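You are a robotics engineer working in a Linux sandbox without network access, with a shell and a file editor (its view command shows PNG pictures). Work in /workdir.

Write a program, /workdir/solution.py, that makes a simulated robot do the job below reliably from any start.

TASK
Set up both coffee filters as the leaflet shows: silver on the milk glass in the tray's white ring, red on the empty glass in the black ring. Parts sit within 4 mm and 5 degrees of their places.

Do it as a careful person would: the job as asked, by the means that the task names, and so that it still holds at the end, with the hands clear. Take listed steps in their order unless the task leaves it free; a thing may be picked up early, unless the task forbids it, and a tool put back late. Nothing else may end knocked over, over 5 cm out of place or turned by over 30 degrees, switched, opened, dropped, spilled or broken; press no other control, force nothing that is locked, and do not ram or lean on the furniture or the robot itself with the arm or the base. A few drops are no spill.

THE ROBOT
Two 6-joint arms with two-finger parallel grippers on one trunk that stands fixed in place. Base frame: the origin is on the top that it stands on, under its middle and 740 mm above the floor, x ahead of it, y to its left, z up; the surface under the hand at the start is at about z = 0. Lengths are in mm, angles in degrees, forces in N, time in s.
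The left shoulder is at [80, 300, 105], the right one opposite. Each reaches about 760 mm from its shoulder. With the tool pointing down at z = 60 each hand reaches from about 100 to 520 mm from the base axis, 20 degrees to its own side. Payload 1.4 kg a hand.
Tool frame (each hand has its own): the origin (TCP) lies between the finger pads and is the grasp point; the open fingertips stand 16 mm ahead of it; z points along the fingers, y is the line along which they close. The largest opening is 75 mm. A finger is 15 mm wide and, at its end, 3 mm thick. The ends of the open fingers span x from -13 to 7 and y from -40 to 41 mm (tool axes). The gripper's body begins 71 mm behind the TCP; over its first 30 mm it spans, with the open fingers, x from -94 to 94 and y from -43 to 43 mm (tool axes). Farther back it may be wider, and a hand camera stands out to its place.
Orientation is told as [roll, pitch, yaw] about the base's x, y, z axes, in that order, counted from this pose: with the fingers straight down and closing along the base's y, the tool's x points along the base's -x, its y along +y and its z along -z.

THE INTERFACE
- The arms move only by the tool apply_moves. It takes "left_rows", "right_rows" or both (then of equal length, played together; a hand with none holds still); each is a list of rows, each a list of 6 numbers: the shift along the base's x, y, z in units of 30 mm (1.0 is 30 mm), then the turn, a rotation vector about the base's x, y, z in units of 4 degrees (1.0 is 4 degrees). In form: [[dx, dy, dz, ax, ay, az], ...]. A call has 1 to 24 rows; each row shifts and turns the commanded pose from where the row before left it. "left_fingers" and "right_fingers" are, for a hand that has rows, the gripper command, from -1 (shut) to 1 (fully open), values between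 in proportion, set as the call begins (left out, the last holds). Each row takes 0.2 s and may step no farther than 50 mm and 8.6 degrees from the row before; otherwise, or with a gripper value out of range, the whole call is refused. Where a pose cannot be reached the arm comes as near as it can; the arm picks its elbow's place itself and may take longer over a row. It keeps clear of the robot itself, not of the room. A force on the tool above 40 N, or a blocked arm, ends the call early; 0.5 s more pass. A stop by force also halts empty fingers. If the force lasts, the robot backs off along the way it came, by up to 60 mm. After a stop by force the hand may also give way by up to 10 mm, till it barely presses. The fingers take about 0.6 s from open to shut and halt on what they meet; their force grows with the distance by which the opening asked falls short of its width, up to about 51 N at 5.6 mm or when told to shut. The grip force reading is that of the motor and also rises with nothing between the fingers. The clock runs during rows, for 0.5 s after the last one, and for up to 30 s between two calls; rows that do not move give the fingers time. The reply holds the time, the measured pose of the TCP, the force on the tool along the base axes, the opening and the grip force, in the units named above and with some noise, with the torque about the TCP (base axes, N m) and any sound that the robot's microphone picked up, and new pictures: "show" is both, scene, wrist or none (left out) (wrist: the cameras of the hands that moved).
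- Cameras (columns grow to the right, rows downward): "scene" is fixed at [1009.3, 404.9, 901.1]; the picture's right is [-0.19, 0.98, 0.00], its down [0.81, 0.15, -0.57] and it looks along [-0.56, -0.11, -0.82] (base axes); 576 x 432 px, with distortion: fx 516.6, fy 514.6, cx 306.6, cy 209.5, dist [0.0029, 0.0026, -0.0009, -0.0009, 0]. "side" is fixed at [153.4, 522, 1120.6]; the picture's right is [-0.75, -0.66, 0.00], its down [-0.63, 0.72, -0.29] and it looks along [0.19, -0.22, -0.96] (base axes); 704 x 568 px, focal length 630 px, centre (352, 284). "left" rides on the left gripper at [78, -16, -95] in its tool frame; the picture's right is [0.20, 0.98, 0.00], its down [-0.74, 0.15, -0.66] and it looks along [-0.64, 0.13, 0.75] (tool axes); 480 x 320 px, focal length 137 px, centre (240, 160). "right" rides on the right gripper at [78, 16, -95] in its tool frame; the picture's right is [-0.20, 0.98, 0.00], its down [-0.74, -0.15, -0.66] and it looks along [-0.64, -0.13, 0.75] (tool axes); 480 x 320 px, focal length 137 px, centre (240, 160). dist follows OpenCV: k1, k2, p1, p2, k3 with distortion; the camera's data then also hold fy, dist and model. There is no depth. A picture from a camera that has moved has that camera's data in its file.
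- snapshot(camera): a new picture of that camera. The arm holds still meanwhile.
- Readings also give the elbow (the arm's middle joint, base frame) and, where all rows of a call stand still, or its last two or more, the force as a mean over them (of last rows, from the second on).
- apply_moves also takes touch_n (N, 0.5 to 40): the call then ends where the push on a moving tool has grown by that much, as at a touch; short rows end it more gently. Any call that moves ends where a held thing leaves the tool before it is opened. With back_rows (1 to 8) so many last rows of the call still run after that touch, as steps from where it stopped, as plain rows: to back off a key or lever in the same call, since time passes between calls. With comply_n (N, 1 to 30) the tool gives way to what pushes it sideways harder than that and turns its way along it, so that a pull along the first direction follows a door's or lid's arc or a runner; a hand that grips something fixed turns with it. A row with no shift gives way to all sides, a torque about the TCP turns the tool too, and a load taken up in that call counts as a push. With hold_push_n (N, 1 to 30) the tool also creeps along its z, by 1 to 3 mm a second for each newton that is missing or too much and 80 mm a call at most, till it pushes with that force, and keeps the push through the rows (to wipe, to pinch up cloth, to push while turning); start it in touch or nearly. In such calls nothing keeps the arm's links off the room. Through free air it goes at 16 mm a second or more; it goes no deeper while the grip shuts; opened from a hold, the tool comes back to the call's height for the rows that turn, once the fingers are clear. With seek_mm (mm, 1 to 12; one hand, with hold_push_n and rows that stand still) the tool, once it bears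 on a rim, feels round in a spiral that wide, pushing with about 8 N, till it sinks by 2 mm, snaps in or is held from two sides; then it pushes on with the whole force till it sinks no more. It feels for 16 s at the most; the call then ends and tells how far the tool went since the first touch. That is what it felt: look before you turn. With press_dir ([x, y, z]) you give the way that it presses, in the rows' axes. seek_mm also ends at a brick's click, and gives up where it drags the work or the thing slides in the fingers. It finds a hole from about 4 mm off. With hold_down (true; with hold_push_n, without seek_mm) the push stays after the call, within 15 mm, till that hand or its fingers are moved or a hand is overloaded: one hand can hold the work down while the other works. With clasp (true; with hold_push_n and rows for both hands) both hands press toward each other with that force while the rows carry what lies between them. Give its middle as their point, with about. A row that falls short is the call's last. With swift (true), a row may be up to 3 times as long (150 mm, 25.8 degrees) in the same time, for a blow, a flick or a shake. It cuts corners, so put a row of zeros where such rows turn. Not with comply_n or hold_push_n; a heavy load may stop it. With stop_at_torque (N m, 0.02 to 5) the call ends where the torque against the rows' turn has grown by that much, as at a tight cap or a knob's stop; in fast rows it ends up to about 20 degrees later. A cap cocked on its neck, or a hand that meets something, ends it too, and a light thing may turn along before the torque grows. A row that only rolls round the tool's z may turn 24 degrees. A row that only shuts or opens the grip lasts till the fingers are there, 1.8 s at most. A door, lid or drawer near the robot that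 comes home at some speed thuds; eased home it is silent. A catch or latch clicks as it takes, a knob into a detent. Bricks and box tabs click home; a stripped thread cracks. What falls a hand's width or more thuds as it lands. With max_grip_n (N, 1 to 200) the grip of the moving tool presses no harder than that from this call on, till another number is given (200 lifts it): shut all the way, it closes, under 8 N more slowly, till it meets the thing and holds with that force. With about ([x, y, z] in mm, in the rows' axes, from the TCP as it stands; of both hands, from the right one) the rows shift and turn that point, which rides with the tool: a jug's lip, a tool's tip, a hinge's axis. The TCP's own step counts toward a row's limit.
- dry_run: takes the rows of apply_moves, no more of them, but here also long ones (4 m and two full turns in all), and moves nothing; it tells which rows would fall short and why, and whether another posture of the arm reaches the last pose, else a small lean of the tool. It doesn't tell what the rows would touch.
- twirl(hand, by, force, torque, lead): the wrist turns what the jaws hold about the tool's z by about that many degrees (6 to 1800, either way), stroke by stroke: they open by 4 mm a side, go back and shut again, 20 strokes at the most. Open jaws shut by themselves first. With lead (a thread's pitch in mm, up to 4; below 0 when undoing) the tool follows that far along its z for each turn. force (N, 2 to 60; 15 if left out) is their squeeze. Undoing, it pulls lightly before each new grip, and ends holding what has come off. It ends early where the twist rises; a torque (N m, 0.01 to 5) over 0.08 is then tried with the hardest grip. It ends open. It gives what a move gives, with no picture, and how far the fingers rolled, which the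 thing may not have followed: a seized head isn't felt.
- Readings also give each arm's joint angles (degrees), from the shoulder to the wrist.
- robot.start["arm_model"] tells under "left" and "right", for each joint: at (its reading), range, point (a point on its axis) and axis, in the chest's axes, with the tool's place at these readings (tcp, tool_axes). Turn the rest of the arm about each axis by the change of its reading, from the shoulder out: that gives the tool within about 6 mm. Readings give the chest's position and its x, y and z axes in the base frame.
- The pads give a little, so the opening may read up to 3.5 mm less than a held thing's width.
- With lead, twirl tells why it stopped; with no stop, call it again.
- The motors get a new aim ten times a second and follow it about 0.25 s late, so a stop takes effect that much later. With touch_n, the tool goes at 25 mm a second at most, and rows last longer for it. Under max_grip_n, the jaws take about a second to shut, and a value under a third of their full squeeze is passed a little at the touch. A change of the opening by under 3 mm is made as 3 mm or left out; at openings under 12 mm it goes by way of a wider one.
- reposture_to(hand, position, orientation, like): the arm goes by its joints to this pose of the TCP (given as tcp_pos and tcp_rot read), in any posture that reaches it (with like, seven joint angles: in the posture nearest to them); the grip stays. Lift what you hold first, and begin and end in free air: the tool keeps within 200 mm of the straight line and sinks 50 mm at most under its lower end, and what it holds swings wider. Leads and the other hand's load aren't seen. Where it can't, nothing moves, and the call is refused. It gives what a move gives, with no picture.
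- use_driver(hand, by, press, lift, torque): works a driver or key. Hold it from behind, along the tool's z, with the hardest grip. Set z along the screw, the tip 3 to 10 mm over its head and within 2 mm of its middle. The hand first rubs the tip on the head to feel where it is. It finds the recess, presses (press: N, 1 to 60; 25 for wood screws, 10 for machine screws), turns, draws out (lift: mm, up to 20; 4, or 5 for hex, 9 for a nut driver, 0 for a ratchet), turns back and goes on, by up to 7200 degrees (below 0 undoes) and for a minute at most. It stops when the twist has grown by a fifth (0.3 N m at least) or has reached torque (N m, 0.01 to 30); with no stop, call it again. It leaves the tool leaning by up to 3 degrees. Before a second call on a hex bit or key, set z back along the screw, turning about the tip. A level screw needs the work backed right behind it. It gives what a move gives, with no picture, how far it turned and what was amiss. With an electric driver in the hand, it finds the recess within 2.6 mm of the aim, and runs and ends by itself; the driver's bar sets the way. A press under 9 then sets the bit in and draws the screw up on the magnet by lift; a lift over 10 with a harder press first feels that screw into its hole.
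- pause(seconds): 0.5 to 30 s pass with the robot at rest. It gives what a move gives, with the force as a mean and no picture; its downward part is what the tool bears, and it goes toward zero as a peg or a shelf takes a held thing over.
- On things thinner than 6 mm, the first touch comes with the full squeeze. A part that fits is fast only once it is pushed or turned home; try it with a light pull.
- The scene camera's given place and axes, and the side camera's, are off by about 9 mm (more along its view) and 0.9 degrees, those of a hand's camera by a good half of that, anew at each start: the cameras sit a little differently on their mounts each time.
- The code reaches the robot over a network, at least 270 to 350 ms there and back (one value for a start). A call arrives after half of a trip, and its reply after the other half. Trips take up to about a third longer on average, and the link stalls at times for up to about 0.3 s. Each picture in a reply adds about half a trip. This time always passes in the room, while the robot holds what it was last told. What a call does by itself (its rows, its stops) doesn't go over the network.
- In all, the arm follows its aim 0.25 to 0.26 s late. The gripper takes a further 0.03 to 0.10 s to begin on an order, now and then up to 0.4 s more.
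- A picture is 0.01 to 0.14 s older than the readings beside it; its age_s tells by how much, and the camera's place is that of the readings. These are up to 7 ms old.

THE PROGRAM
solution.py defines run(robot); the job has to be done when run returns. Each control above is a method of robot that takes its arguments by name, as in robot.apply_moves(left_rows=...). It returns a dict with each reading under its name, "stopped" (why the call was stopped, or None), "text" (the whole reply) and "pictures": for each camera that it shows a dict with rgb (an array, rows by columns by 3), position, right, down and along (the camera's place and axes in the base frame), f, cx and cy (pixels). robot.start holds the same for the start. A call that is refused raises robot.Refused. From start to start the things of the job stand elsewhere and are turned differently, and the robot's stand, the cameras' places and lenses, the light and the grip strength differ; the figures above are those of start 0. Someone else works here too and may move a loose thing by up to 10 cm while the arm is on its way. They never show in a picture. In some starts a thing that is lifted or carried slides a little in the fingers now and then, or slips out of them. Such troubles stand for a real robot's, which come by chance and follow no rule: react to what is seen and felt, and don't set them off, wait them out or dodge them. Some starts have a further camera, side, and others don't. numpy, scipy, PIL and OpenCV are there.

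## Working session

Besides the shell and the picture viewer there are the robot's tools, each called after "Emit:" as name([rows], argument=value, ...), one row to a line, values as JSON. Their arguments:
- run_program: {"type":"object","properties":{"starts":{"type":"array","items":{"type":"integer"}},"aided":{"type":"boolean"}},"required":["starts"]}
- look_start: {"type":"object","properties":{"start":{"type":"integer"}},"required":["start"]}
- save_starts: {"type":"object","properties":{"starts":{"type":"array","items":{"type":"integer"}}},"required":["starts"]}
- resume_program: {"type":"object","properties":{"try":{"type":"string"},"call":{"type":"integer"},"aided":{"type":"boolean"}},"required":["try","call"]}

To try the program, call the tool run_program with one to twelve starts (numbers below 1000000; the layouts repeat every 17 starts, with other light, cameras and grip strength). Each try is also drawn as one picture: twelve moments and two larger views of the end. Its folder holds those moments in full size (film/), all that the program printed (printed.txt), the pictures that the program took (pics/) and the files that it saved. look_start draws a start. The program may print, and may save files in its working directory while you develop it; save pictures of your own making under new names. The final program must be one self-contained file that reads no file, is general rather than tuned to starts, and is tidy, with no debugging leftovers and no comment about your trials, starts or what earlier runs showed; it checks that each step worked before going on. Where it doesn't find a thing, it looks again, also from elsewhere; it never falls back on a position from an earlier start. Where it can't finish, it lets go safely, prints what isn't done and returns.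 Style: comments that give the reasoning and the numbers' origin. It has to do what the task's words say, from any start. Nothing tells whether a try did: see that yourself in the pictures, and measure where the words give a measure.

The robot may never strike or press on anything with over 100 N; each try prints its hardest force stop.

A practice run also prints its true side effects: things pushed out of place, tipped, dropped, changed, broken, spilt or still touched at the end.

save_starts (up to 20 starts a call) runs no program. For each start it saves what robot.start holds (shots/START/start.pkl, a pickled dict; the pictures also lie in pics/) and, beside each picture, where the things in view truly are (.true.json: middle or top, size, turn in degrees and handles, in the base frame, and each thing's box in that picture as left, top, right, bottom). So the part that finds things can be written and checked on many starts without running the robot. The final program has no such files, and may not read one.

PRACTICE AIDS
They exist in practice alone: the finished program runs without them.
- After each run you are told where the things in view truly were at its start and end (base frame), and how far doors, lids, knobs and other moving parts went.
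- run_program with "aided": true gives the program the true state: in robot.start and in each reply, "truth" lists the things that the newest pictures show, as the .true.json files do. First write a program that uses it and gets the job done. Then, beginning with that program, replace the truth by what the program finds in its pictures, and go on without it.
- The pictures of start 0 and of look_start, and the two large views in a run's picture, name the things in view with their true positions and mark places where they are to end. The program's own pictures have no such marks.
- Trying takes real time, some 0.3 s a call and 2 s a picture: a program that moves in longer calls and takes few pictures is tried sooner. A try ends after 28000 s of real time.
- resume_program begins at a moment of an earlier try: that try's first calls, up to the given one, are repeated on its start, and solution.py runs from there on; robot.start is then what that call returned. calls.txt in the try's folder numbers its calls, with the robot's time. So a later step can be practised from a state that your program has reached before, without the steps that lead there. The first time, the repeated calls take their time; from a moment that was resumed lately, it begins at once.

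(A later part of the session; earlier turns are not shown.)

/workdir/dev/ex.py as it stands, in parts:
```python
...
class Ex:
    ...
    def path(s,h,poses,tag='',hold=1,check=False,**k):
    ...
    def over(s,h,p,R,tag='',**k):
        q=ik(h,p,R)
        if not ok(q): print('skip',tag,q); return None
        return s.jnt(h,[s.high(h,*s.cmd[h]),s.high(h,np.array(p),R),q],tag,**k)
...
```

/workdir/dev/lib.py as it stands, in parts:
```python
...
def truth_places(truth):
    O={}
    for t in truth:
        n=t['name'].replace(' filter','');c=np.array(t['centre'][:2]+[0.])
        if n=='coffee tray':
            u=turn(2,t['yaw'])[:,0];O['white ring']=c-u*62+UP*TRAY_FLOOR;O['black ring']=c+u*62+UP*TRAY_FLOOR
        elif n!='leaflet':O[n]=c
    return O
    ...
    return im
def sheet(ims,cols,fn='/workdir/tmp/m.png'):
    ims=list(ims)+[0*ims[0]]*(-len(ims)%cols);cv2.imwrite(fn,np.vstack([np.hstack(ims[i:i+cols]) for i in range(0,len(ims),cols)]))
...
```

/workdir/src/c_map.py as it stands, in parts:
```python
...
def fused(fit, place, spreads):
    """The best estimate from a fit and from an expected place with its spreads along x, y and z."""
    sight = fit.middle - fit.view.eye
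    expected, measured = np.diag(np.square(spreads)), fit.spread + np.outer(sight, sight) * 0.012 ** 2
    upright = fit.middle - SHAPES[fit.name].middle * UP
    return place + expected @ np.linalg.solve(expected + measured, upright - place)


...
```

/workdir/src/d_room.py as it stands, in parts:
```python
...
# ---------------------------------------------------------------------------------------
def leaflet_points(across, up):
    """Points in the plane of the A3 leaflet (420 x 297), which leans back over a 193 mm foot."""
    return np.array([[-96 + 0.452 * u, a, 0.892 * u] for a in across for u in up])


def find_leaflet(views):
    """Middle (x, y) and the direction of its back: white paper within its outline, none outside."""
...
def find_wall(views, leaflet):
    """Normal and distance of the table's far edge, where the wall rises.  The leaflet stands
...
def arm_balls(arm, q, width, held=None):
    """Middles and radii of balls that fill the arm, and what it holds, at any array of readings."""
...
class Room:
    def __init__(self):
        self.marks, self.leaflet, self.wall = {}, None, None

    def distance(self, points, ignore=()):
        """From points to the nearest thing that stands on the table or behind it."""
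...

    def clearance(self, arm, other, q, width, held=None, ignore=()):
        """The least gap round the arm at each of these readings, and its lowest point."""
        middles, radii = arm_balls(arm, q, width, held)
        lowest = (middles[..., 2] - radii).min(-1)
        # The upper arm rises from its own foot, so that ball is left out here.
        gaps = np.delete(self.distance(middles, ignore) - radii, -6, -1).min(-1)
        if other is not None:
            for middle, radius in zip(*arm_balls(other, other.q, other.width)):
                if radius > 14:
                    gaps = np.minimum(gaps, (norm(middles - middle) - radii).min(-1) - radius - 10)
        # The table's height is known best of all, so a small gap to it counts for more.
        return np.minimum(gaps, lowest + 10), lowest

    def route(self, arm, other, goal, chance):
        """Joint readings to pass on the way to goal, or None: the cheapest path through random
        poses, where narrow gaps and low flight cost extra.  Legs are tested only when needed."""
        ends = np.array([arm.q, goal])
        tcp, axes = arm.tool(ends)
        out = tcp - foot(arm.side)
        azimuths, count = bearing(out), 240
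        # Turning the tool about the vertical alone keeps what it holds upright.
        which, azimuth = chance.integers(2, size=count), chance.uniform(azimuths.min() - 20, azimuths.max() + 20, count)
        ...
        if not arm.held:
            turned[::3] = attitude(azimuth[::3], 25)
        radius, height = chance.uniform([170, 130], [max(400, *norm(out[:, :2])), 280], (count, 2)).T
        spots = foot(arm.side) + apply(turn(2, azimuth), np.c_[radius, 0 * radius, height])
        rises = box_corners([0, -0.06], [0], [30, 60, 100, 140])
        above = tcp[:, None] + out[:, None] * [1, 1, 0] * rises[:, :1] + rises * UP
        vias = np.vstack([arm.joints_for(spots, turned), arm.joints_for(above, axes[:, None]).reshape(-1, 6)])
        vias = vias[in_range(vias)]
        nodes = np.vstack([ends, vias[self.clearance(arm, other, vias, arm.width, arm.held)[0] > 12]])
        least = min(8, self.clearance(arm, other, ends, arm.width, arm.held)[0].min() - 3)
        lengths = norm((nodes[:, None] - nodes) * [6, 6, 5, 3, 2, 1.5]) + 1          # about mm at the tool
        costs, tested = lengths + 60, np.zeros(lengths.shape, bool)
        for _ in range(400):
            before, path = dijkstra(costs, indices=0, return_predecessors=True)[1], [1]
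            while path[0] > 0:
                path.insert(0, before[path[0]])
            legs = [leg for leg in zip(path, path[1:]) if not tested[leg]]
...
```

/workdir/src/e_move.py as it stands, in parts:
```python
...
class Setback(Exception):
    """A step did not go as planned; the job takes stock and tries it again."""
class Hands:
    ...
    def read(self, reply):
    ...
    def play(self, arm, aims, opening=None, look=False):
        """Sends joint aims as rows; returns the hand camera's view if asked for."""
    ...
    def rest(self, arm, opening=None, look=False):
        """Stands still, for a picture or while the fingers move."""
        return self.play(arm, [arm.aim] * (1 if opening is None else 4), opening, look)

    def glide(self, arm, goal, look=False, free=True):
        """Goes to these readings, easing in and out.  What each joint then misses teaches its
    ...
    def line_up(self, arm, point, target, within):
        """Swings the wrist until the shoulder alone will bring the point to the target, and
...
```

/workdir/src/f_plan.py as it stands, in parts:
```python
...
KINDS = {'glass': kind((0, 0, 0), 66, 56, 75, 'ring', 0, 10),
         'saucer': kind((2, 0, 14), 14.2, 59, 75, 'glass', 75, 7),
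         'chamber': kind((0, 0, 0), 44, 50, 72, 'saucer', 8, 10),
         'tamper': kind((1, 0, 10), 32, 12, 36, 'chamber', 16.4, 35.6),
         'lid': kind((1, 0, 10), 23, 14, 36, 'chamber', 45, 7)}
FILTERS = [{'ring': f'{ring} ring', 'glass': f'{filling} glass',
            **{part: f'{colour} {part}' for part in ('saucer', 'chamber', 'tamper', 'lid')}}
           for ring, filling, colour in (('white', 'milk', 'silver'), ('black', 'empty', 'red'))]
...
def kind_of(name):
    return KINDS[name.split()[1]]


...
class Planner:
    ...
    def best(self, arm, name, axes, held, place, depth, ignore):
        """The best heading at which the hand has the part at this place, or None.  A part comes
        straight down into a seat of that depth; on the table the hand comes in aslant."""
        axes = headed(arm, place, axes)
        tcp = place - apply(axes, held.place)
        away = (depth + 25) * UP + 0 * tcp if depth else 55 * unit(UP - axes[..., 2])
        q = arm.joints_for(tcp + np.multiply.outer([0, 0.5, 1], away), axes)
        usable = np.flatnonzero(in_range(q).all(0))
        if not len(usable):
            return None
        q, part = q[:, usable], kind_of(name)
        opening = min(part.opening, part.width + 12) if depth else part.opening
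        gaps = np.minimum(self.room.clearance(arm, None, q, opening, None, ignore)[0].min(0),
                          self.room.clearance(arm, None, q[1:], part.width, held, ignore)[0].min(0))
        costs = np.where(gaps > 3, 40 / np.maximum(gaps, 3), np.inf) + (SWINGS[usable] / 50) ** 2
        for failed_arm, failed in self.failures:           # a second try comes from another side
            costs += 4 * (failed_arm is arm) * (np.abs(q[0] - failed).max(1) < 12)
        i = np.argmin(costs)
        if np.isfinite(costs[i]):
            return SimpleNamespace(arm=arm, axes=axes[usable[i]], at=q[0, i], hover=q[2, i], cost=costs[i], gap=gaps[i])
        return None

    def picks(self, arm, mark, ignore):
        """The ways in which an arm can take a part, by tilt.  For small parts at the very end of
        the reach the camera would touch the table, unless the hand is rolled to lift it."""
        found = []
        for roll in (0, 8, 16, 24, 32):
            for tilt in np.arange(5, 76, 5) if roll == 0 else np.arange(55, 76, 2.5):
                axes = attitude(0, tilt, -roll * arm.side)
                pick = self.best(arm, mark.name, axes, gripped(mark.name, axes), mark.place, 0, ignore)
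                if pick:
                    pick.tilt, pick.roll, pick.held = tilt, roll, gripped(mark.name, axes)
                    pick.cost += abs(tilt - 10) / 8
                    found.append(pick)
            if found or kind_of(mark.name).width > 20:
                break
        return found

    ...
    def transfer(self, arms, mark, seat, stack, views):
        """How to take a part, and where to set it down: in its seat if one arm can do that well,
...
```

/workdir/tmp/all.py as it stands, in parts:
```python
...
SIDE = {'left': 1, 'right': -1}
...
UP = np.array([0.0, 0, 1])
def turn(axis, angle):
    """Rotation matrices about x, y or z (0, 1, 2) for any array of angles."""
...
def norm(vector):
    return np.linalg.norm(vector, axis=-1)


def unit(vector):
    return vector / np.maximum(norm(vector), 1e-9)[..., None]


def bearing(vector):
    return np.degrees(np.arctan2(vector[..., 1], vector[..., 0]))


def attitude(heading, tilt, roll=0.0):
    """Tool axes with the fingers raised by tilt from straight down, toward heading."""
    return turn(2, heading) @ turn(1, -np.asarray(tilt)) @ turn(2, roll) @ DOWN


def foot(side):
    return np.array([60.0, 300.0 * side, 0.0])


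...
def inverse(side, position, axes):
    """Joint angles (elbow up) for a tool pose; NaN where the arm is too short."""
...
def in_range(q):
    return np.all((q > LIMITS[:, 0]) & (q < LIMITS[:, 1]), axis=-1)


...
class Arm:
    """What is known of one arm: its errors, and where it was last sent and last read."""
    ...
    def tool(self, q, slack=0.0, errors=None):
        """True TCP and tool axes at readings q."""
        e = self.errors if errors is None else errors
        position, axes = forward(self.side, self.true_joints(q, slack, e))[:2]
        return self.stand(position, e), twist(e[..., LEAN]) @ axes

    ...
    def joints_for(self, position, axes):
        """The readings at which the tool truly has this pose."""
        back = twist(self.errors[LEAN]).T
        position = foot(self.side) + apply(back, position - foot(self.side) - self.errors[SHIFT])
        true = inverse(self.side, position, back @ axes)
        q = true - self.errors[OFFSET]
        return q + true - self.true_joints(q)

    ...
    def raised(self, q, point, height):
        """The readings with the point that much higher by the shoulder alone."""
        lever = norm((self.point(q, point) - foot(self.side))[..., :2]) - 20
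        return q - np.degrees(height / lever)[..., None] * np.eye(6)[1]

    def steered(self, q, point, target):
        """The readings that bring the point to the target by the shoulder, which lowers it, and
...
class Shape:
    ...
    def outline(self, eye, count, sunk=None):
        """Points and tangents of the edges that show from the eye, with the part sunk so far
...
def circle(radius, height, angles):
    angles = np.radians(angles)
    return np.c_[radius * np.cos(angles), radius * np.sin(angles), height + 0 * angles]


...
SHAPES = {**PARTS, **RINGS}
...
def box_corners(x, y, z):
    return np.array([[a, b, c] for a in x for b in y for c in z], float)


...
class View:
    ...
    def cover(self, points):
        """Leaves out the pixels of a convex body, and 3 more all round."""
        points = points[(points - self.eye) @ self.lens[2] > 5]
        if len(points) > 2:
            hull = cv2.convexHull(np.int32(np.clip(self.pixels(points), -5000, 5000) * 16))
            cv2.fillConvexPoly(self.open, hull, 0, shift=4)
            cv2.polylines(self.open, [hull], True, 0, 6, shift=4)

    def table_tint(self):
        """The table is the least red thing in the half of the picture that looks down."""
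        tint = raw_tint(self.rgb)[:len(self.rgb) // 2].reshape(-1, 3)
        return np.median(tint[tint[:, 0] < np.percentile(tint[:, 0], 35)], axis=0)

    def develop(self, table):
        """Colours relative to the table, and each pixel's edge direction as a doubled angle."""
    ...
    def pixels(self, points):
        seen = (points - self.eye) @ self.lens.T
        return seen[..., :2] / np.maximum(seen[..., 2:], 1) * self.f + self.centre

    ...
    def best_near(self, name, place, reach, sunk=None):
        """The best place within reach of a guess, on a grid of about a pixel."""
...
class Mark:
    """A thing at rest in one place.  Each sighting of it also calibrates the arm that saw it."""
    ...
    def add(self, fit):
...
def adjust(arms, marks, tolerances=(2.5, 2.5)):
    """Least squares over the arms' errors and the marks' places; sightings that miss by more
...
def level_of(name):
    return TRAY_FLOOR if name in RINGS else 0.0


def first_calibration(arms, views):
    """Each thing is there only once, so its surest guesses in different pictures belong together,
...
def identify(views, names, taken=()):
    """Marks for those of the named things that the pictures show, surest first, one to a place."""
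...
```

```bash
cd /workdir && python3 - <<'EOF'
p='/workdir/src/f_plan.py';s=open(p).read()
s=s.replace("-roll * arm.side","roll * arm.side").replace("clearance(arm, None, ","clearance(arm, ")
open(p,'w').write(s)
p='/workdir/src/d_room.py';s=open(p).read()
s=s.replace("        self.marks, self.leaflet, self.wall = {}, None, None\n","        self.marks, self.leaflet, self.wall = {}, None, None\n        self.parking = {}                    # where each arm waits while the other one works\n")
s=s.replace("def clearance(self, arm, other, q,","def clearance(self, arm, q,").replace("self.clearance(arm, other, ","self.clearance(arm, ").replace("def route(self, arm, other, goal,","def route(self, arm, goal,")
s=s.replace('''        if other is not None:
            for middle, radius in zip(*arm_balls(other, other.q, other.width)):
                if radius > 14:
                    gaps = np.minimum(gaps, (norm(middles - middle) - radii).min(-1) - radius - 10)
''','''        other = next(other for other in self.parking if other is not arm)
        for middle, radius in zip(*arm_balls(other, self.parking[other], SHUT)):
            if (radius > 14 or radius == 6) and norm(middles - middle).min() < 150:
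                gaps = np.minimum(gaps, (norm(middles - middle) - radii).min(-1) - radius - 15)
''')
s=s.replace("def leaflet_points(","SHUT = 8.0          # opening of an idle hand: narrow, but the fingers do not press on each other\n\n\ndef leaflet_points(")
open(p,'w').write(s)
EOF
cat > src/g_job.py <<'EOF'


# ---------------------------------------------------------------------------------------
# The job.
# ---------------------------------------------------------------------------------------
# Poses to look from: tilt, distance from the foot, height, outward azimuth, swing of the hand.
# The first ones are tucked in and turned inward, since the wall may be close by on the outside.
TUCKED_VIEWS = [(0, 190, 150, -20, 0), (0, 215, 150, -25, 50), (0, 215, 150, -45, -50), (0, 205, 150, -72, 0),
                (25, 235, 230, -70, 0), (25, 235, 230, -25, 0)]
WIDE_VIEWS = [(25, 290, 232, -55, 12), (30, 480, 200, -40, 0), (30, 480, 200, -10, 0), (30, 480, 200, 15, 0),
              (30, 480, 200, 42, 0), (25, 290, 232, 26, 12), (25, 290, 232, -6, -12), (0, 205, 150, 10, 0),
              (0, 230, 150, 35, -50), (0, 205, 150, 70, 0), (25, 290, 232, 58, 0)]


def view_pose(arm, tilt, radius, height, azimuth, swing):
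    position = foot(arm.side) + turn(2, arm.side * azimuth) @ [radius, 0, height]
    return inverse(arm.side, position, attitude(arm.side * (azimuth + swing), tilt))


def upright(arm):
    """The tool's axes, turned just enough to stand what it holds upright."""
    axes = arm.tool(arm.q)[1]
    return Rotation.align_vectors([UP], [axes @ arm.held.axis])[0].as_matrix() @ axes


class Job:
    def __init__(self, robot):
        self.hands, self.room = Hands(robot), Room()
        self.arms, self.marks, self.planner = self.hands.arms, self.room.marks, Planner(self.room)
        self.chance = np.random.default_rng(0)
        self.retired = []            # marks of places that things have left; they still calibrate
        self.covered = set()         # parts under or inside others, which can no longer be measured
        self.views = []

    # ----- getting about -----

    def travel(self, arm, goal, look=False):
        for other in self.arms:
            if other is not arm and np.abs(other.q - self.room.parking[other]).max() > 3:
                self.park(other)
        route = self.room.route(arm, goal, self.chance)
        if route is None:
            raise Setback('no clear way')
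        log('  route', arm.name, len(route))  # DEV
        for q in route[:-1]:
            self.hands.glide(arm, q)
        return self.hands.glide(arm, goal, look)

    def park(self, arm):
        self.hands.play(arm, [arm.aim], SHUT)
        self.travel(arm, self.room.parking[arm])

    # ----- looking -----

    def set_mark(self, name, mark):
        if name in self.marks:
            self.retired.append(self.marks.pop(name))
        if mark:
            self.marks[name] = mark

    def observe(self, *views):
        """Measures every thing that shows, and refits the map and the arms' errors."""
        for view in views:
            view.place(view.arm.held).develop(view.arm.table)
            for name, mark in self.marks.items():
                fit = None if name in self.covered else measure(view, mark)
                if fit:
                    mark.add(fit)
        adjust(self.arms, [*self.marks.values(), *self.retired], (5, 2.5))
        for view in views:
            view.place(view.arm.held)
        return views[0]

    def look_from(self, arm, poses):
        """Views from those of the poses that are safe to go to."""
        views = []
        for q in poses:
            if in_range(q) and self.room.clearance(arm, q, arm.width)[0] > 20:
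                try:
                    views.append(self.travel(arm, q, True).develop(arm.table))
                except Setback as setback:
                    log('look_from', setback)  # DEV
                    continue
        return views

    def survey(self):
        """Finds the leaflet and the wall from tucked poses, then everything else."""
        for arm in self.arms:
            self.hands.play(arm, [arm.aim], SHUT)
            self.hands.glide(arm, view_pose(arm, 0, 190, 150, -arm.q[0], 0))
            self.hands.glide(arm, view_pose(arm, *TUCKED_VIEWS[0]))
        for arm in self.arms:
            views = [self.hands.glide(arm, view_pose(arm, *pose), True) for pose in TUCKED_VIEWS]
            arm.table = np.median([view.table_tint() for view in views], axis=0)
            self.views += [view.develop(arm.table) for view in views]
            self.room.parking[arm] = arm.q
        self.find_room()
        for arm in self.arms:
            # An idle arm waits above the height of a finished filter, as far out as the wall allows.
            for azimuth in range(-15, 61, 5):
                q = view_pose(arm, 25, 235, 230, azimuth, 0)
                if self.room.clearance(arm, q, SHUT)[0] < 30:
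                    break
                self.room.parking[arm] = q
            self.hands.glide(arm, self.room.parking[arm])
        for arm in self.arms:
            self.views += self.look_from(arm, [view_pose(arm, *pose) for pose in WIDE_VIEWS])
        self.find_room()
        self.take_stock(self.views, list(SHAPES))
        log('survey', len(self.views), self.room.leaflet, self.room.wall, {n: round(m.score, 2) for n, m in self.marks.items()})  # DEV

    def find_room(self):
        first_calibration(self.arms, self.views)
        self.room.leaflet = find_leaflet([view.place() for view in self.views])[0]
        sheet = leaflet_points((-215, 215), (0, 300)) @ turn(2, self.room.leaflet[2]).T + self.room.leaflet * [1, 1, 0]
        for view in self.views:
            view.cover(sheet)
        self.room.wall = find_wall(self.views, self.room.leaflet)
        for view in self.views:
            view.place()

    def take_stock(self, views, names):
        """Gives new marks to those of the named things that the views show."""
        found = identify(views, names, [mark for name, mark in self.marks.items() if name not in names])
        for name, mark in found.items():
            self.set_mark(name, mark)
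        for tolerances in ((5, 2.5, 2.5), (2.5, 2.5)):
            for mark in found.values():
                mark.sightings = []
                for fit in filter(None, (measure(view, mark) for view in views)):
                    mark.add(fit)
            adjust(self.arms, [*self.marks.values(), *self.retired], tolerances)
            for view in views:
                view.place()
        return found

    def search(self, name):
        """Looks for a thing that is not where it was: round that place first, then all over."""
        raise Setback('search not written')

    def locate(self, view, mark, reach=3.0):
        """Where a thing lies by this close view, in which the arm's errors cancel; None if not there."""
        fit = measure(view, mark, reach, 0.3)
        log('  locate', mark.name, mark.place, fit and (fit.place - mark.place, fit.quality, fit.share, fused(fit, mark.place, (0.7, 0.7, 0.4)) - mark.place))  # DEV
        SHOTS.append(('locate', view, mark.name, fit.place if fit else mark.place, fit.axis if fit else UP, view.open.copy()))  # DEV
        return fused(fit, mark.place, (0.7, 0.7, 0.4)) if fit else None

    def track(self, view):
        """Follows the held part, which may have slid or swivelled between the pads."""
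        arm = view.arm
        held, part, shape = arm.held, kind_of(arm.held.name), SHAPES[arm.held.name]
        if arm.width < part.width - 7:
            raise Setback(f'the {held.name} has slipped out')
        view.place().develop(arm.table)
        axis = view.axes @ held.axis
        place = view.tcp + view.axes @ (held.place + held.bias)
        fit = view.fit(held.name, place, axis, 0, lean=3, shift=3)
        log('  track', held.name, 'w', arm.width, (fit.place - place) @ view.lens.T, 'lean', np.degrees(np.cross(axis, fit.axis)) @ view.axes, fit.quality, fit.share)  # DEV
        SHOTS.append(('track', view, held.name, fit.place, fit.axis, view.open.copy()))  # DEV
        view.place(held)

    # ----- taking and setting down -----

    def lower(self, arm, point, target, within):
        """The last few millimetres, by the shoulder alone: its error is only in height."""
        for _ in range(3):
            self.hands.glide(arm, self.hands.line_up(arm, point, target, within), free=False)
            if (arm.point(arm.q, point) - target)[2] < 1.0:
                break
        log('  lowered', arm.point(arm.q, point) - target)  # DEV

    def take(self, pick, mark):
        arm, name, part = pick.arm, mark.name, kind_of(mark.name)
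        self.travel(arm, pick.hover)
        place = self.locate(self.observe(self.hands.rest(arm, part.opening, True)), mark, 10)
        if place is None:
            return self.search(name)
        q = arm.joints_for(place - pick.axes @ pick.held.place, pick.axes)
        q = q if in_range(q) else pick.at
        place = self.locate(self.observe(self.hands.glide(arm, arm.raised(q, part.pads, 7), True)), mark)
        if place is None:
            self.hands.glide(arm, pick.hover)
            return self.search(name)
        self.lower(arm, part.pads, place + part.height * UP, 1.0)
        view = self.hands.rest(arm, 0, True).develop(arm.table)
        log('  shut', arm.width)  # DEV
        if not part.width - 7 < arm.width < part.width + 4:
            self.hands.rest(arm, part.opening)
            self.hands.glide(arm, pick.hover)
            raise Setback(f'the fingers missed the {name}')
        # The part still stands on the table, so this view tells best how it lies in the hand.
        fit = view.fit(name, view.best_near(name, place, 4, 0)[0], sunk=0)
        place = fused(fit, place, (1.0, 1.0, 0.3))
        SHOTS.append(('shut', view, name, fit.place, fit.axis, view.open.copy()))  # DEV
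        arm.held = SimpleNamespace(name=name, place=(place - view.tcp) @ view.axes, axis=view.axes.T @ UP,
                                   bias=(fit.place - place) @ view.axes)
        log('  held', arm.held.place - pick.held.place, 'bias', arm.held.bias, fit.quality, fit.share)  # DEV
        self.set_mark(name, None)
        self.hands.glide(arm, arm.raised(arm.q, part.pads, 12))
        self.track(self.hands.glide(arm, pick.hover, True))

    def let_go(self, arm, hover):
        """Opens just enough, and rises straight out from round the part."""
        part = kind_of(arm.held.name)
        arm.held = None
        self.hands.rest(arm, min(part.opening, part.width + 12))
        self.hands.glide(arm, arm.raised(arm.q, part.pads, 15))
        return self.hands.glide(arm, hover, True)

    def set_on_table(self, put, spot):
        arm, name = put.arm, put.arm.held.name
        self.travel(arm, put.hover)
        q = arm.joints_for(spot - put.axes @ arm.held.place, put.axes)
        self.track(self.hands.glide(arm, arm.raised(q if in_range(q) else put.at, arm.held.place, 10), True))
        self.lower(arm, arm.held.place, spot - 0.5 * UP, 5)
        self.set_mark(name, Mark(name, arm.point(arm.q, arm.held.place) * [1, 1, 0], 0))
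        self.observe(self.let_go(arm, put.hover))

    def set_in_seat(self, arm, base, stack):
        name, part = arm.held.name, kind_of(arm.held.name)
        put = self.planner.best(arm, name, upright(arm), arm.held, base.place + part.level * UP, part.depth, stack)
        if put is None:
            raise Setback(f'the {name} cannot be brought to its seat as it is held')
        view = self.travel(arm, put.hover, True)
        self.track(view)
        place = self.locate(self.observe(view), base, 8)
        if place is None:
            raise Setback(f'the {base.name} does not show')
        point, seat = arm.held.place, place + part.level * UP
        q = arm.steered(arm.joints_for(seat - put.axes @ point, put.axes), point, seat + part.depth * UP)
        view = self.hands.glide(arm, arm.raised(q, point, 13), True)
        for _ in range(3):
            self.track(view)
            point, place = arm.held.place, self.locate(view, base)
            seat, before = seat if place is None else place + part.level * UP, arm.q
            self.hands.line_up(arm, point, seat + part.depth * UP, 0.4)
            if np.abs(arm.q - before).max() < 0.25:
                break
            view = self.hands.rest(arm, look=True)
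        for height in np.linspace(part.depth - 4, -0.5, int(part.depth / 7) + 1):
            self.lower(arm, point, seat + height * UP, 0.6)
            self.track(self.hands.rest(arm, look=True))  # DEV
        mark = Mark(name, arm.point(arm.q, point) * [1, 1, 0] + (base.level + part.level) * UP, base.level + part.level, part.depth)
        self.set_mark(name, mark)
        self.covered.add(base.name)
        if name.endswith('tamper'):
            self.covered.add(name)
            self.covered.remove(base.name)
            self.set_mark(base.name, Mark(base.name, base.place, base.level, base.sunk))
            mark = self.marks[base.name]
        view = self.observe(self.let_go(arm, put.hover))
        self.locate(view, mark)
        for view in self.look_from(arm, self.poses_round(arm, mark)):
            self.locate(self.observe(view), mark)
        log('PLACED', name, mark.place - base.place, mark.place - self.marks[stack[0]].place)  # DEV

    def poses_round(self, arm, mark, swings=(-45, 45)):
        """Poses with the thing close in front of the camera, from different sides."""
        poses = []
        for swing in swings:
            heading = bearing(mark.place - foot(arm.side)) + swing * np.array([1, 0.7, 0.4])[:, None]
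            axes = attitude(heading, np.arange(5, 46, 5.0))
            q = arm.joints_for(mark.place + (mark.shape.height + 45) * UP - 25 * unit(axes[..., 2] * [1, 1, 0]), axes)
            q = q[in_range(q)]
            poses += list(q[self.room.clearance(arm, q, arm.width)[0] > 20][:1]) if len(q) else []
        return poses

    def mount(self, parts, step):
        name, part = parts[step], KINDS[step]
        stack = [*parts.values(), 'tray']
        for _ in range(4):
            base, mark = self.marks[parts[part.seat]], self.marks[name]
            placed = [other for other in stack if other not in self.marks or self.marks[other].level > 0]
            pick, put, spot = self.planner.transfer(self.arms, mark, base.place + part.level * UP, placed, self.views)
            log('MOUNT', name, self.hands.time, pick.arm.name, 'tilt', pick.tilt, pick.roll, 'gaps', pick.gap, put.gap, 'spot', spot, pick.at, put.at)  # DEV
            self.take(pick, mark)
            if spot is None:
                return self.set_in_seat(pick.arm, base, placed)
            self.set_on_table(put, spot)


def run(robot):
    job = Job(robot)
    JOBS.append(job)  # DEV
    job.survey()
    for step in KINDS:
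        for parts in FILTERS:
            job.mount(parts, step)
    for arm in job.arms:
        job.park(arm)
EOF
cat > dev/main.py <<'EOF'
"""dev entry: runs src sections with logging and records all calls"""
import glob,pickle,time,traceback,sys
SRC=''.join(open(f).read() for f in sorted(glob.glob('/workdir/src/[a-z]_*.py')))
def load(out,src=SRC,fn='all.py'):
    import numpy as np
    np.set_printoptions(precision=2,suppress=True,linewidth=250,legacy='1.25')
    def log(*a): print(*[round(float(x),2) if isinstance(x,(float,np.floating)) else x for x in a],file=out,flush=True)
    G=dict(log=log,MOVES=[],SHOTS=[],JOBS=[],__name__='sol');open(fn,'w').write(src);exec(compile(src,fn,'exec'),G);return G
class Rec:
    def __init__(s,r): s._r=r;s.start=r.start;s.Refused=r.Refused;s.calls=[('start',{},r.start)]
    def __getattr__(s,n):
        def f(**k):
            r=getattr(s._r,n)(**k);s.calls.append((n,k,r));return r
        return f
def dump(G):
    import numpy as np,cv2
    pickle.dump(G['MOVES'],open('moves.pkl','wb'))
    S=[]
    for tag,v,n,place,axis,mask in G['SHOTS']:
        F=G['frame_about'](axis);P,_=G['SHAPES'][n].outline((v.eye-place)@F,48)
        S.append((tag,n,v.rgb,mask>.5,v.pixels(place+P@F.T)))
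    pickle.dump(S,open('shots.pkl','wb'))
def run(robot):
    out=open('out.txt','w');G=load(out);r=Rec(robot);t=time.process_time()
    try: G['run'](r)
    except Exception: traceback.print_exc(file=out);print(traceback.format_exc()[-400:])
    finally:
        print('cpu',time.process_time()-t,file=out,flush=True);pickle.dump(r.calls,open('calls.pkl','wb'));dump(G)
EOF
cat > solution.py <<'EOF'
import sys; sys.path.insert(0,'/workdir/dev')
from main import run
EOF
cat > dev/show.py <<'EOF'
"""python3 dev/show.py RUN i j k | a:b   -> tmp/m.png with crops of the logged shots"""
import sys,pickle,glob,cv2,numpy as np
run=glob.glob(f'/workdir/runs/{sys.argv[1]}*')[0];S=pickle.load(open(run+'/shots.pkl','rb'))
if len(sys.argv)==2: print(' '.join(f'{i}:{t[0][:2]}-{t[1].split()[0][0]}{t[1].split()[1][:2]}' for i,t in enumerate(S)));sys.exit()
I=[]
for a in sys.argv[2:]: I+=list(range(*map(int,a.split(':')))) if ':' in a else [int(a)]
ims=[];k=3 if len(I)<=9 else 2
for i in I:
    if i>=len(S):break
    tag,n,rgb,mask,u=S[i];im=rgb[:,:,::-1].copy();im[~mask]=im[~mask]*.75+np.uint8([50,0,0])
    c=np.clip(np.median(u,0),[75,65],[405,255]).astype(int);o=c-[75,65]
    im=cv2.resize(im[o[1]:o[1]+130,o[0]:o[0]+150],None,fx=k,fy=k,interpolation=cv2.INTER_CUBIC)
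    for a in (u-o+.5)*k-.5:cv2.circle(im,(int(a[0]*16),int(a[1]*16)),8,(0,255,255),-1,cv2.LINE_AA,shift=4)
    im=im[::-1,::-1].copy();cv2.putText(im,f'{i} {tag} {n}',(4,14),0,.45,(255,0,255),1,cv2.LINE_AA);ims.append(im)
cols=3 if k==3 else 5;ims+=[0*ims[0]]*(-len(ims)%cols);cv2.imwrite('/workdir/tmp/m.png',np.vstack([np.hstack(ims[i:i+cols]) for i in range(0,len(ims),cols)]))
EOF
cat > tmp/t.py <<'EOF'
import sys;sys.path.insert(0,'/workdir/dev')
import main,time,pickle
G=main.load(sys.stdout,fn='/workdir/tmp/all.py');globals().update(G)
exec(open('/workdir/dev/lib.py').read().split('\n',4)[4])
import json
def world(s):
    T={}
    for c in ('scene','side','left','right'):
        try: j=json.load(open(f'/workdir/shots/{s}/pics/000_{c}.true.json'))['things']
        except Exception: continue
        for t in j: T.setdefault(t['name'],t)
    O=truth_places(T.values());room=Room();arms=[Arm(h) for h in SIDE]
    for a in arms:a.errors=a.errors*0;room.parking[a]=view_pose(a,25,235,230,30,0);a.q=room.parking[a];a.width=8
    for n,p in O.items():room.marks[n]=Mark(n,p,level_of(n))
    if 'leaflet' in T:room.leaflet=np.r_[T['leaflet']['centre'][:2],T['leaflet']['yaw']+90]
    return room,arms
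for s in range(17):
    room,arms=world(s);P=Planner(room);P.free_spots=lambda n,v:(lambda S:S[room.distance(S,[n])>SHAPES[n].radius+30])(box_corners(np.arange(100,701,25),np.arange(-750,751,25),[0]));out=[];t=time.time()
    for step,part in KINDS.items():
        for parts in FILTERS:
            n=parts[step];o=n[0]+n.split()[1][:2]
            for k in range(3):
                base=room.marks[parts[part.seat]];stack=[m for m in parts.values() if room.marks[m].level>0]+['tray'];seat=base.place+part.level*UP
                try:pick,put,spot=P.transfer(arms,room.marks[n],seat,stack,[])
                except Setback as e:o+=' FAIL';spot=None;break
                a=pick.arm;a.q=room.parking[a];r1=room.route(a,pick.hover,np.random.default_rng(0));m=room.marks.pop(n);a.q=pick.hover;a.held=pick.held;r2=room.route(a,put.hover,np.random.default_rng(0));a.held=None
                o+=f' {a.name[0]}{pick.tilt:.0f}'+(f'r{pick.roll}' if pick.roll else '')+(f'g{min(pick.gap,put.gap):.0f}' if min(pick.gap,put.gap)<8 else '')+('!1' if r1 is None else '')+('!2' if r2 is None else '')
                if spot is None:break
                room.marks[n]=Mark(n,spot,0)
            room.marks[n]=Mark(n,seat,seat[2],part.depth);out.append(o)
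    print(s,'|'.join(out),round(time.time()-t))
EOF
cp tmp/t.py dev/plan_all.py; timeout 550 python3 tmp/t.py
```

```text
0 mgl l10|egl l35|ssa l25|rsa l10|sch l10|rch l10|sta l15|rta l50 l15|sli l35|rli l10 13
1 mgl l10|egl l30|ssa l15|rsa l10|sch l20|rch l10|sta l15|rta FAIL|sli l40 l15|rli l10 12
2 mgl r20|egl r10|ssa r15|rsa r10|sch r15|rch r35|sta r68r24g6 r15|rta r20|sli r15|rli r15 12
3 mgl r10|egl r10|ssa l20 r10|rsa r10|sch r10|rch r10|sta r25|rta r15|sli r15|rli r10 10
4 mgl r70 r10|egl r10|ssa r10|rsa r15|sch r10|rch r25|sta r15|rta r15|sli r15|rli r60r8g4 r15 14
5 mgl r15|egl r10|ssa r10|rsa r10|sch r10|rch r60 r10|sta r15|rta r20|sli r15|rli r30 12
6 mgl r10|egl l10|ssa r10|rsa r10|sch l10|rch r10|sta l15|rta l20|sli l15|rli r10 10
7 mgl l15|egl l10|ssa l10|rsa l10|sch l10|rch r20|sta l25|rta l15|sli l10|rli r25 11
8 mgl l10|egl l50 l10|ssa l10|rsa l10|sch l40 l10|rch l15|sta l15|rta l20|sli l10|rli l15 13
9 mgl r10|egl l35|ssa r10|rsa r10|sch r20|rch r10|sta r15|rta r20|sli r35|rli r10 13
10 mgl r25|egl r10|ssa r10|rsa r10|sch r10|rch r50 r10|sta r15|rta r15|sli r15|rli r35 12
11 mgl r25|egl r10|ssa r10|rsa r25|sch r10|rch r10|sta r15|rta r15|sli r10|rli r45 r15 15
12 mgl r15|egl r10|ssa r10|rsa r10|sch r30|rch r10|sta r15|rta r25|sli r15|rli r15 9
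13 mgl r10|egl r10|ssa l15|rsa r10|sch l20|rch r10|sta r15|rta r15|sli r15|rli r10 9
14 mgl r20|egl l10|ssa l10|rsa r10|sch l10|rch r15|sta l15|rta l20|sli l10|rli r20 11
15 mgl r20|egl r10|ssa r10|rsa r10|sch r10|rch r10|sta r40 r15|rta r5g7 r15|sli r15|rli r35 12
16 mgl l10|egl l10|ssa l10|rsa l10|sch l10|rch r20|sta l15|rta l15|sli l10|rli r25 10
```

Emit:
run_program(starts=[6], aided=true)

```text
start 6: the program ran to its end; ended at 467 s after 134 calls; force stops 0; side effects: coffee silver plate is still touched; picture: runs/009_start6/film.png
truly, at the start (base frame, mm): coffee tray middle [256.0, -10.0, 10.0], turned -94.0 degrees; milk glass middle [509.0, -235.0, 41.0], turned -12.0 degrees; silver filter saucer middle [108.0, 94.0, 9.0], turned -14.0 degrees; silver filter chamber middle [226.0, 392.0, 26.0], turned -111.0 degrees; silver filter tamper middle [165.0, -189.0, 19.0], turned -88.0 degrees; silver filter lid middle [398.0, 145.0, 16.0], turned -116.0 degrees; empty glass middle [269.0, 232.0, 41.0], turned 74.0 degrees; red filter saucer middle [231.0, -376.0, 9.0], turned 93.0 degrees; red filter chamber middle [401.0, -160.0, 26.0], turned 116.0 degrees; red filter tamper middle [319.0, 361.0, 19.0], turned 150.0 degrees; red filter lid middle [478.0, -499.0, 16.0], turned -132.0 degrees; leaflet middle [610.0, 101.0, 133.0], turned -94.0 degrees
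truly, at the end (base frame, mm): coffee tray middle [256.0, -10.0, 10.0], turned -94.0 degrees; milk glass middle [260.0, 51.0, 50.0], turned 40.0 degrees; silver filter saucer middle [260.0, 50.0, 129.0], turned -47.0 degrees; silver filter chamber middle [226.0, 392.0, 26.0], turned -111.0 degrees; silver filter tamper middle [165.0, -189.0, 19.0], turned -88.0 degrees; silver filter lid middle [398.0, 145.0, 16.0], turned -116.0 degrees; empty glass middle [252.0, -73.0, 50.0], turned 31.0 degrees; red filter saucer middle [231.0, -376.0, 9.0], turned 93.0 degrees; red filter chamber middle [401.0, -160.0, 26.0], turned 116.0 degrees; red filter tamper middle [319.0, 361.0, 19.0], turned 150.0 degrees; red filter lid middle [478.0, -499.0, 16.0], turned -132.0 degrees; leaflet middle [610.0, 101.0, 133.0], turned -94.0 degrees
G['run'](r)
         ~~~~~~~~^^^
  File "all.py", line 1327, in run
    job.mount(parts, step)
    ~~~~~~~~~^^^^^^^^^^^^^
  File "all.py", line 1317, in mount
    return self.set_in_seat(pick.arm, base, placed)
           ~~~~~~~~~~~~~~~~^^^^^^^^^^^^^^^^^^^^^^^^
  File "all.py", line 1267, in set_in_seat
    raise Setback(f'the {base.name} does not show')
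sol.Setback: the milk glass does not show
```

```bash
cd /workdir && wc -l src/*.py; grep -v "^   glide\|^   pulse" runs/009_start6/out.txt | cut -c1-220 | head -90; python3 dev/show.py 009; python3 dev/show.py 009 0:11 22:26
```

```text
  203 src/a_kin.py
  324 src/b_see.py
  126 src/c_map.py
  175 src/d_room.py
   89 src/e_move.py
  122 src/f_plan.py
  290 src/g_job.py
 1329 total
  route left 1
  route left 1
  route left 1
  route left 1
  route left 1
  route left 1
  route left 1
  route left 1
  route left 1
  route left 1
  route left 1
  route left 1
  route right 1
  route right 1
  route right 1
  route right 1
  route right 1
  route right 1
  route right 1
  route right 1
  route right 1
  route right 1
  route right 1
survey 34 [618.   94.   -4.5] (array([ 1.  , -0.01,  0.  ]), 792.1561741168107) {'red chamber': 0.95, 'red tamper': 0.93, 'red lid': 0.93, 'silver lid': 0.92, 'silver tamper': 0.91, 'white ring': 0.91, 'black ring': 0.89
MOUNT milk glass 214.7 right tilt 15 0 gaps 36.22 35.98 spot None [ 6.77 40.28 63.74 62.91 86.49 -1.14] [58.19 25.76 83.57 57.12 85.74 -1.87]
  route right 1
  locate milk glass [ 510.08 -240.83   -0.05] (array([-0.63,  0.17,  1.07]), 0.7732793779740066, 1.0, array([-0.  ,  0.21,  0.06]))
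  locate milk glass [ 509.91 -240.88   -0.03] (array([-0.86, -0.3 ,  0.69]), 0.8244253373672277, 0.92745495, array([-0.11, -0.2 ,  0.06]))
  lowered [-0.06  0.12 -0.7 ]
  shut 55.4
  held [-1.7  -0.56 -0.46] bias [ 0.9   0.27 -1.26] 0.79 0.66
  track milk glass w 55.4 [-0.13  0.02  0.05] lean [ 0.05 -0.11 -0.01] 0.74 0.66
  route right 3
  track milk glass w 55.4 [-0.19  0.16  0.24] lean [ 0.14 -0.24 -0.04] 0.64 0.66
  locate white ring [263.47  49.63   9.45] (array([-0.29, -0.76,  2.13]), 0.9644207212027968, 0.54986215, array([ 0.38, -0.  ,  0.11]))
  track milk glass w 55.4 [0.56 0.38 0.48] lean [-0.21 -0.28  0.05] 0.65 0.66
  locate white ring [263.47  49.63   9.45] (array([-0.08, -0.45,  1.06]), 0.9541387665758262, 0.5507678, array([ 0.3 , -0.03,  0.08]))
  lowered [0.04 0.71 1.73]
  track milk glass w 55.4 [0.31 0.31 0.13] lean [-0.12 -0.17  0.03] 0.73 0.66
  lowered [-0.17  0.43  1.88]
  track milk glass w 55.4 [ 0.13  0.26 -0.54] lean [-0.11 -0.06  0.03] 0.7 0.66
  locate milk glass [262.85  48.78   9.51] (array([-0.53, -0.2 ,  0.48]), 0.660119311443344, 1.0, array([-0.03,  0.  ,  0.03]))
  route right 2
  route right 1
  locate milk glass [262.65  48.7    9.52] (array([-0.1 ,  0.27, -0.09]), 0.624747512975282, 1.0, array([0.06, 0.04, 0.01]))
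  locate milk glass [263.06  48.86   9.43] (array([ 0.15, -0.07,  0.58]), 0.6428607732981824, 1.0, array([0.25, 0.07, 0.04]))
PLACED milk glass [-0.46 -0.92  0.01] [-0.46 -0.92  0.01]
MOUNT empty glass 320.2 left tilt 10 0 gaps 36.39 35.51 spot None [ 17.92  -9.48 125.23  54.58  90.84   3.77] [62.86 33.75 70.03 66.05 90.52  4.29]
  route right 1
  route left 1
  locate empty glass [273.63 229.81  -0.01] (array([-0.52, -0.01,  0.76]), 0.8266648543881634, 1.0, array([-0.06,  0.29,  0.02]))
  locate empty glass [273.54 229.88  -0.01] (array([0.38, 1.  , 0.09]), 0.7578288323529774, 0.9025213, array([-0.09,  0.37, -0.04]))
  lowered [-0.18 -0.72 -1.19]
  shut 55.6
  held [-0.67  0.25 -1.09] bias [ 0.62 -0.3  -0.85] 0.82 0.58
  track empty glass w 55.6 [0.02 0.14 0.48] lean [ 0.05 -0.22 -0.01] 0.83 0.58
  route left 3
  track empty glass w 55.6 [ 0.22 -0.03 -0.32] lean [ 0.03 -0.01 -0.01] 0.84 0.58
  locate black ring [253.43 -74.51   9.  ] (array([-0.69,  0.54,  1.7 ]), 0.916390612362371, 0.5495004, array([-0.27, -0.  ,  0.02]))
  track empty glass w 55.6 [ 0.39  0.1  -0.21] lean [-0.05 -0.04  0.01] 0.88 0.58
  locate black ring [253.43 -74.51   9.  ] (array([-0.64,  0.95,  1.31]), 0.8925547410410531, 0.51636404, array([-0.25,  0.29, -0.02]))
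  lowered [ 0.45 -0.43  0.48]
  track empty glass w 55.6 [ 0.55  0.13 -0.12] lean [-0.21 -0.03  0.04] 0.87 0.58
  lowered [ 0.21 -1.22  1.55]
  track empty glass w 55.6 [ 0.66  0.17 -0.05] lean [-0.31 -0.04  0.05] 0.88 0.58
  locate empty glass [253.18 -75.03   9.51] (array([-0.06,  0.45,  0.47]), 0.8054398282357627, 1.0, array([-0.02,  0.  ,  0.03]))
  route left 2
  route left 1
  no empty glass score 0.34 shown 1.0 dist 237.33
  locate empty glass [253.13 -75.01   9.51] None
  locate empty glass [253.34 -75.19   9.47] (array([-1.1 ,  0.16,  0.92]), 0.7973632097941187, 1.0, array([ 0.13, -0.2 ,  0.09]))
PLACED empty glass [-0.08 -0.79  0.48] [-0.08 -0.79  0.48]
MOUNT silver saucer 412.0 right tilt 10 0 gaps 21.81 55.17 spot None [ 81.46  29.32  88.13  53.78  84.16 -11.37] [58.19 30.62 67.38 73.41 85.87 -1.96]
  route left 1
  route right 2
  locate silver saucer [110.73  93.07   0.05] (array([ 0.1 , -0.26,  1.24]), 0.7193741838287759, 1.0, array([0.26, 0.5 , 0.17]))
  locate silver saucer [110.86  93.11   0.14] (array([ 0.37, -0.24,  0.71]), 0.773833650896606, 0.97696483, array([0.48, 0.28, 0.17]))
  lowered [ 0.47 -0.12  0.77]
  shut 57.5
  held [-0.06 -0.6   0.82] bias [ 0.41  0.06 -0.61] 0.76 0.75
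  track silver saucer w 57.5 [-0.05  0.01 -0.2 ] lean [ 0.36 -0.21 -0.06] 0.7 0.75
  route right 2
  track silver saucer w 57.5 [ 0.07 -0.02 -0.61] lean [-0.28 -0.13  0.05] 0.69 0.75
  no milk glass score 0.27 shown 0.42 dist 238.77
  locate milk glass [262.97  49.27   9.31] None
Traceback (most recent call last):
  File "/workdir/dev/main.py", line 25, in run
    try: G['run'](r)
         ~~~~~~~~^^^
  File "all.py", line 1327, in run
0:lo-mgl 1:lo-mgl 2:sh-mgl 3:tr-mgl 4:tr-mgl 5:lo-wri 6:tr-mgl 7:lo-wri 8:tr-mgl 9:tr-mgl 10:lo-mgl 11:lo-mgl 12:lo-mgl 13:lo-egl 14:lo-egl 15:sh-egl 16:tr-egl 17:tr-egl 18:lo-bri 19:tr-egl 20:lo-bri 21:tr-egl 22:tr-egl 23:lo-egl 24:lo-egl 25:lo-egl 26:lo-ssa 27:lo-ssa 28:sh-ssa 29:tr-ssa 30:tr-ssa 31:lo-mgl
```

```bash
cd /workdir && python3 dev/show.py 009 1 2 5 7 9 12 27 28 31
```

```text
(no output)
```

View /workdir/tmp/m.png

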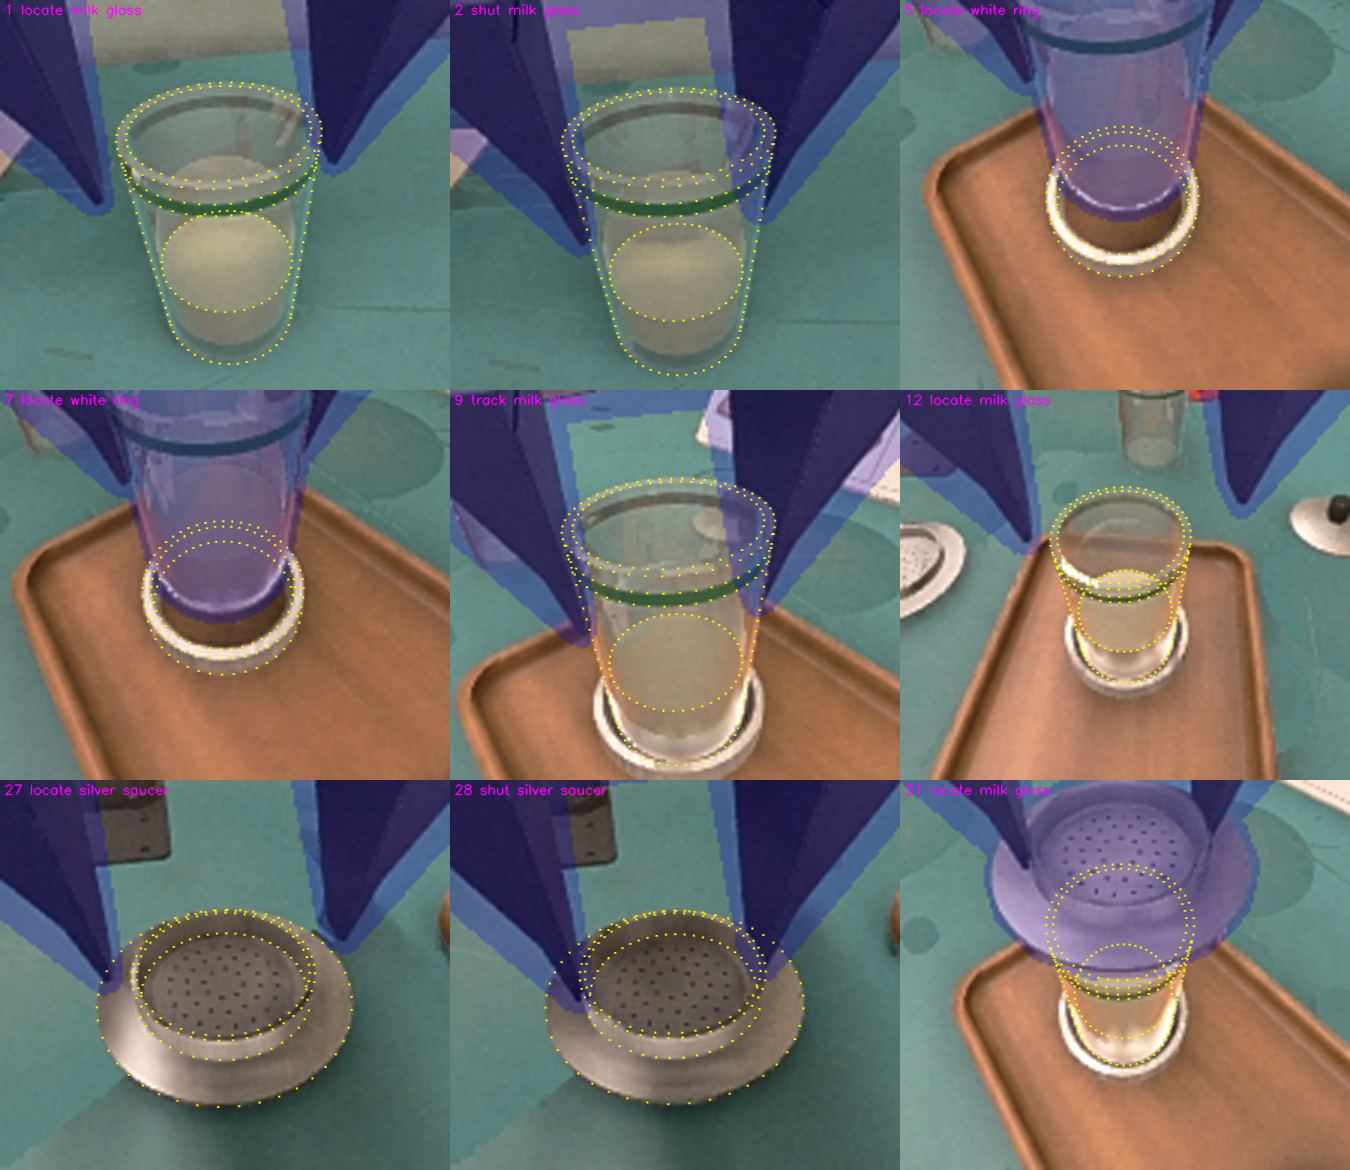

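```bash
cd /workdir && sed -n '/MOUNT milk/,/MOUNT empty/p' runs/009_start6/out.txt | grep "glide\|pulse\|lowered\|shut\|route" | cut -c1-150 | tr -s ' '; grep -c . runs/009_start6/calls.txt; tail -1 runs/009_start6/out.txt
```

```text
 route right 1
 glide right 14 miss [-0.09 -0.09 -0.07 0.52 -0.03 -0.59] mm [-2.33 0.05 0.56]
 glide right 16 miss [-0.04 -0.29 -0.27 -0.37 -0.11 -0.6 ] mm [ 2.45 -0.15 3.51]
 glide right 5 miss [ 0.01 -0.15 -0.54 0.09 -0.02 0.05] mm [1.96 0.38 3.65]
 pulse [0.48 0. ] did [-0.03 0.04 0.23 0.28 -0.02 -0.06]
 glide right 3 miss [ 0.04 0.23 -0.13 0.1 0.01 0.02] mm [-0.08 0.29 -1.15]
 lowered [-0.06 0.12 -0.7 ]
 shut 55.4
 glide right 3 miss [ 0.05 1.43 0.13 -0.09 0.01 0.03] mm [ -1.15 0.28 -11.41]
 glide right 5 miss [-0.01 0.89 0.21 0.13 -0. 0.1 ] mm [-1.15 -0.16 -7.59]
 route right 3
 glide right 8 miss [0.03 1. 1.11 0.02 0.14 0.26] mm [ -2.51 -0.83 -11.74]
 glide right 17 miss [ 0. 0.46 0.03 -0.08 0.01 0.17] mm [ 0.3 0.66 -2.95]
 glide right 6 miss [-0.1 0.18 0.06 0.16 -0.03 0.16] mm [-0.07 -1.04 -1.46]
 glide right 3 miss [-0.02 0.44 -0.27 0.25 -0.04 -0.07] mm [ 0.11 0.01 -1.69]
 pulse [-0.17 -0. ] did [-0.11 0.04 0.02 -0.33 -0.05 -0. ]
 pulse [ 0.13 -0.08] did [-0.07 0.01 -0.01 0.1 -0.11 -0.03]
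 glide right 3 miss [ 0.04 -0.2 -0.02 0.01 0.08 0.01] mm [0.05 0.14 1.39]
 glide right 3 miss [ 0.04 -0.27 0. 0. 0.01 0.02] mm [-0.15 0.2 1.76]
 glide right 3 miss [ 0.12 -0.27 0.02 0. 0.04 0.01] mm [-0.63 0.39 1.66]
 lowered [0.04 0.71 1.73]
 pulse [-0.24 0. ] did [-0.08 0.01 -0.04 -0.21 -0.06 -0.04]
 glide right 3 miss [ 0.03 -0.29 -0.01 0.02 0.06 0.01] mm [0.02 0.1 1.93]
 glide right 3 miss [ 0.08 -0.29 0.01 -0.01 0.06 0.04] mm [-0.32 0.33 1.85]
 glide right 3 miss [ 0.02 -0.28 0.01 0.01 -0. -0.04] mm [-0.02 0.13 1.85]
 lowered [-0.17 0.43 1.88]
 glide right 3 miss [-0.07 -0.44 -0.02 -0.02 -0. -0.02] mm [ 0.55 -0.02 2.98]
 glide right 3 miss [-0.06 -0.7 0.1 -0.4 -0.04 -0.1 ] mm [0.93 0.84 4.24]
 route right 2
 glide right 4 miss [-0.07 -0.22 0.19 -0.15 -0.03 -0.11] mm [ 0.26 -0.39 0.51]
 glide right 14 miss [-0.06 0.05 -0.52 0.35 -0.2 -0.18] mm [0.09 0.29 2. ]
 route right 1
 glide right 13 miss [-0.16 -0. 0.31 0.36 0.07 0.32] mm [-0.56 -2.75 -1.07]
 glide right 14 miss [-0.05 0.1 -0.37 -0.43 0.18 -0.02] mm [2.5 2.23 0.92]
134
cpu 51.926418176
```

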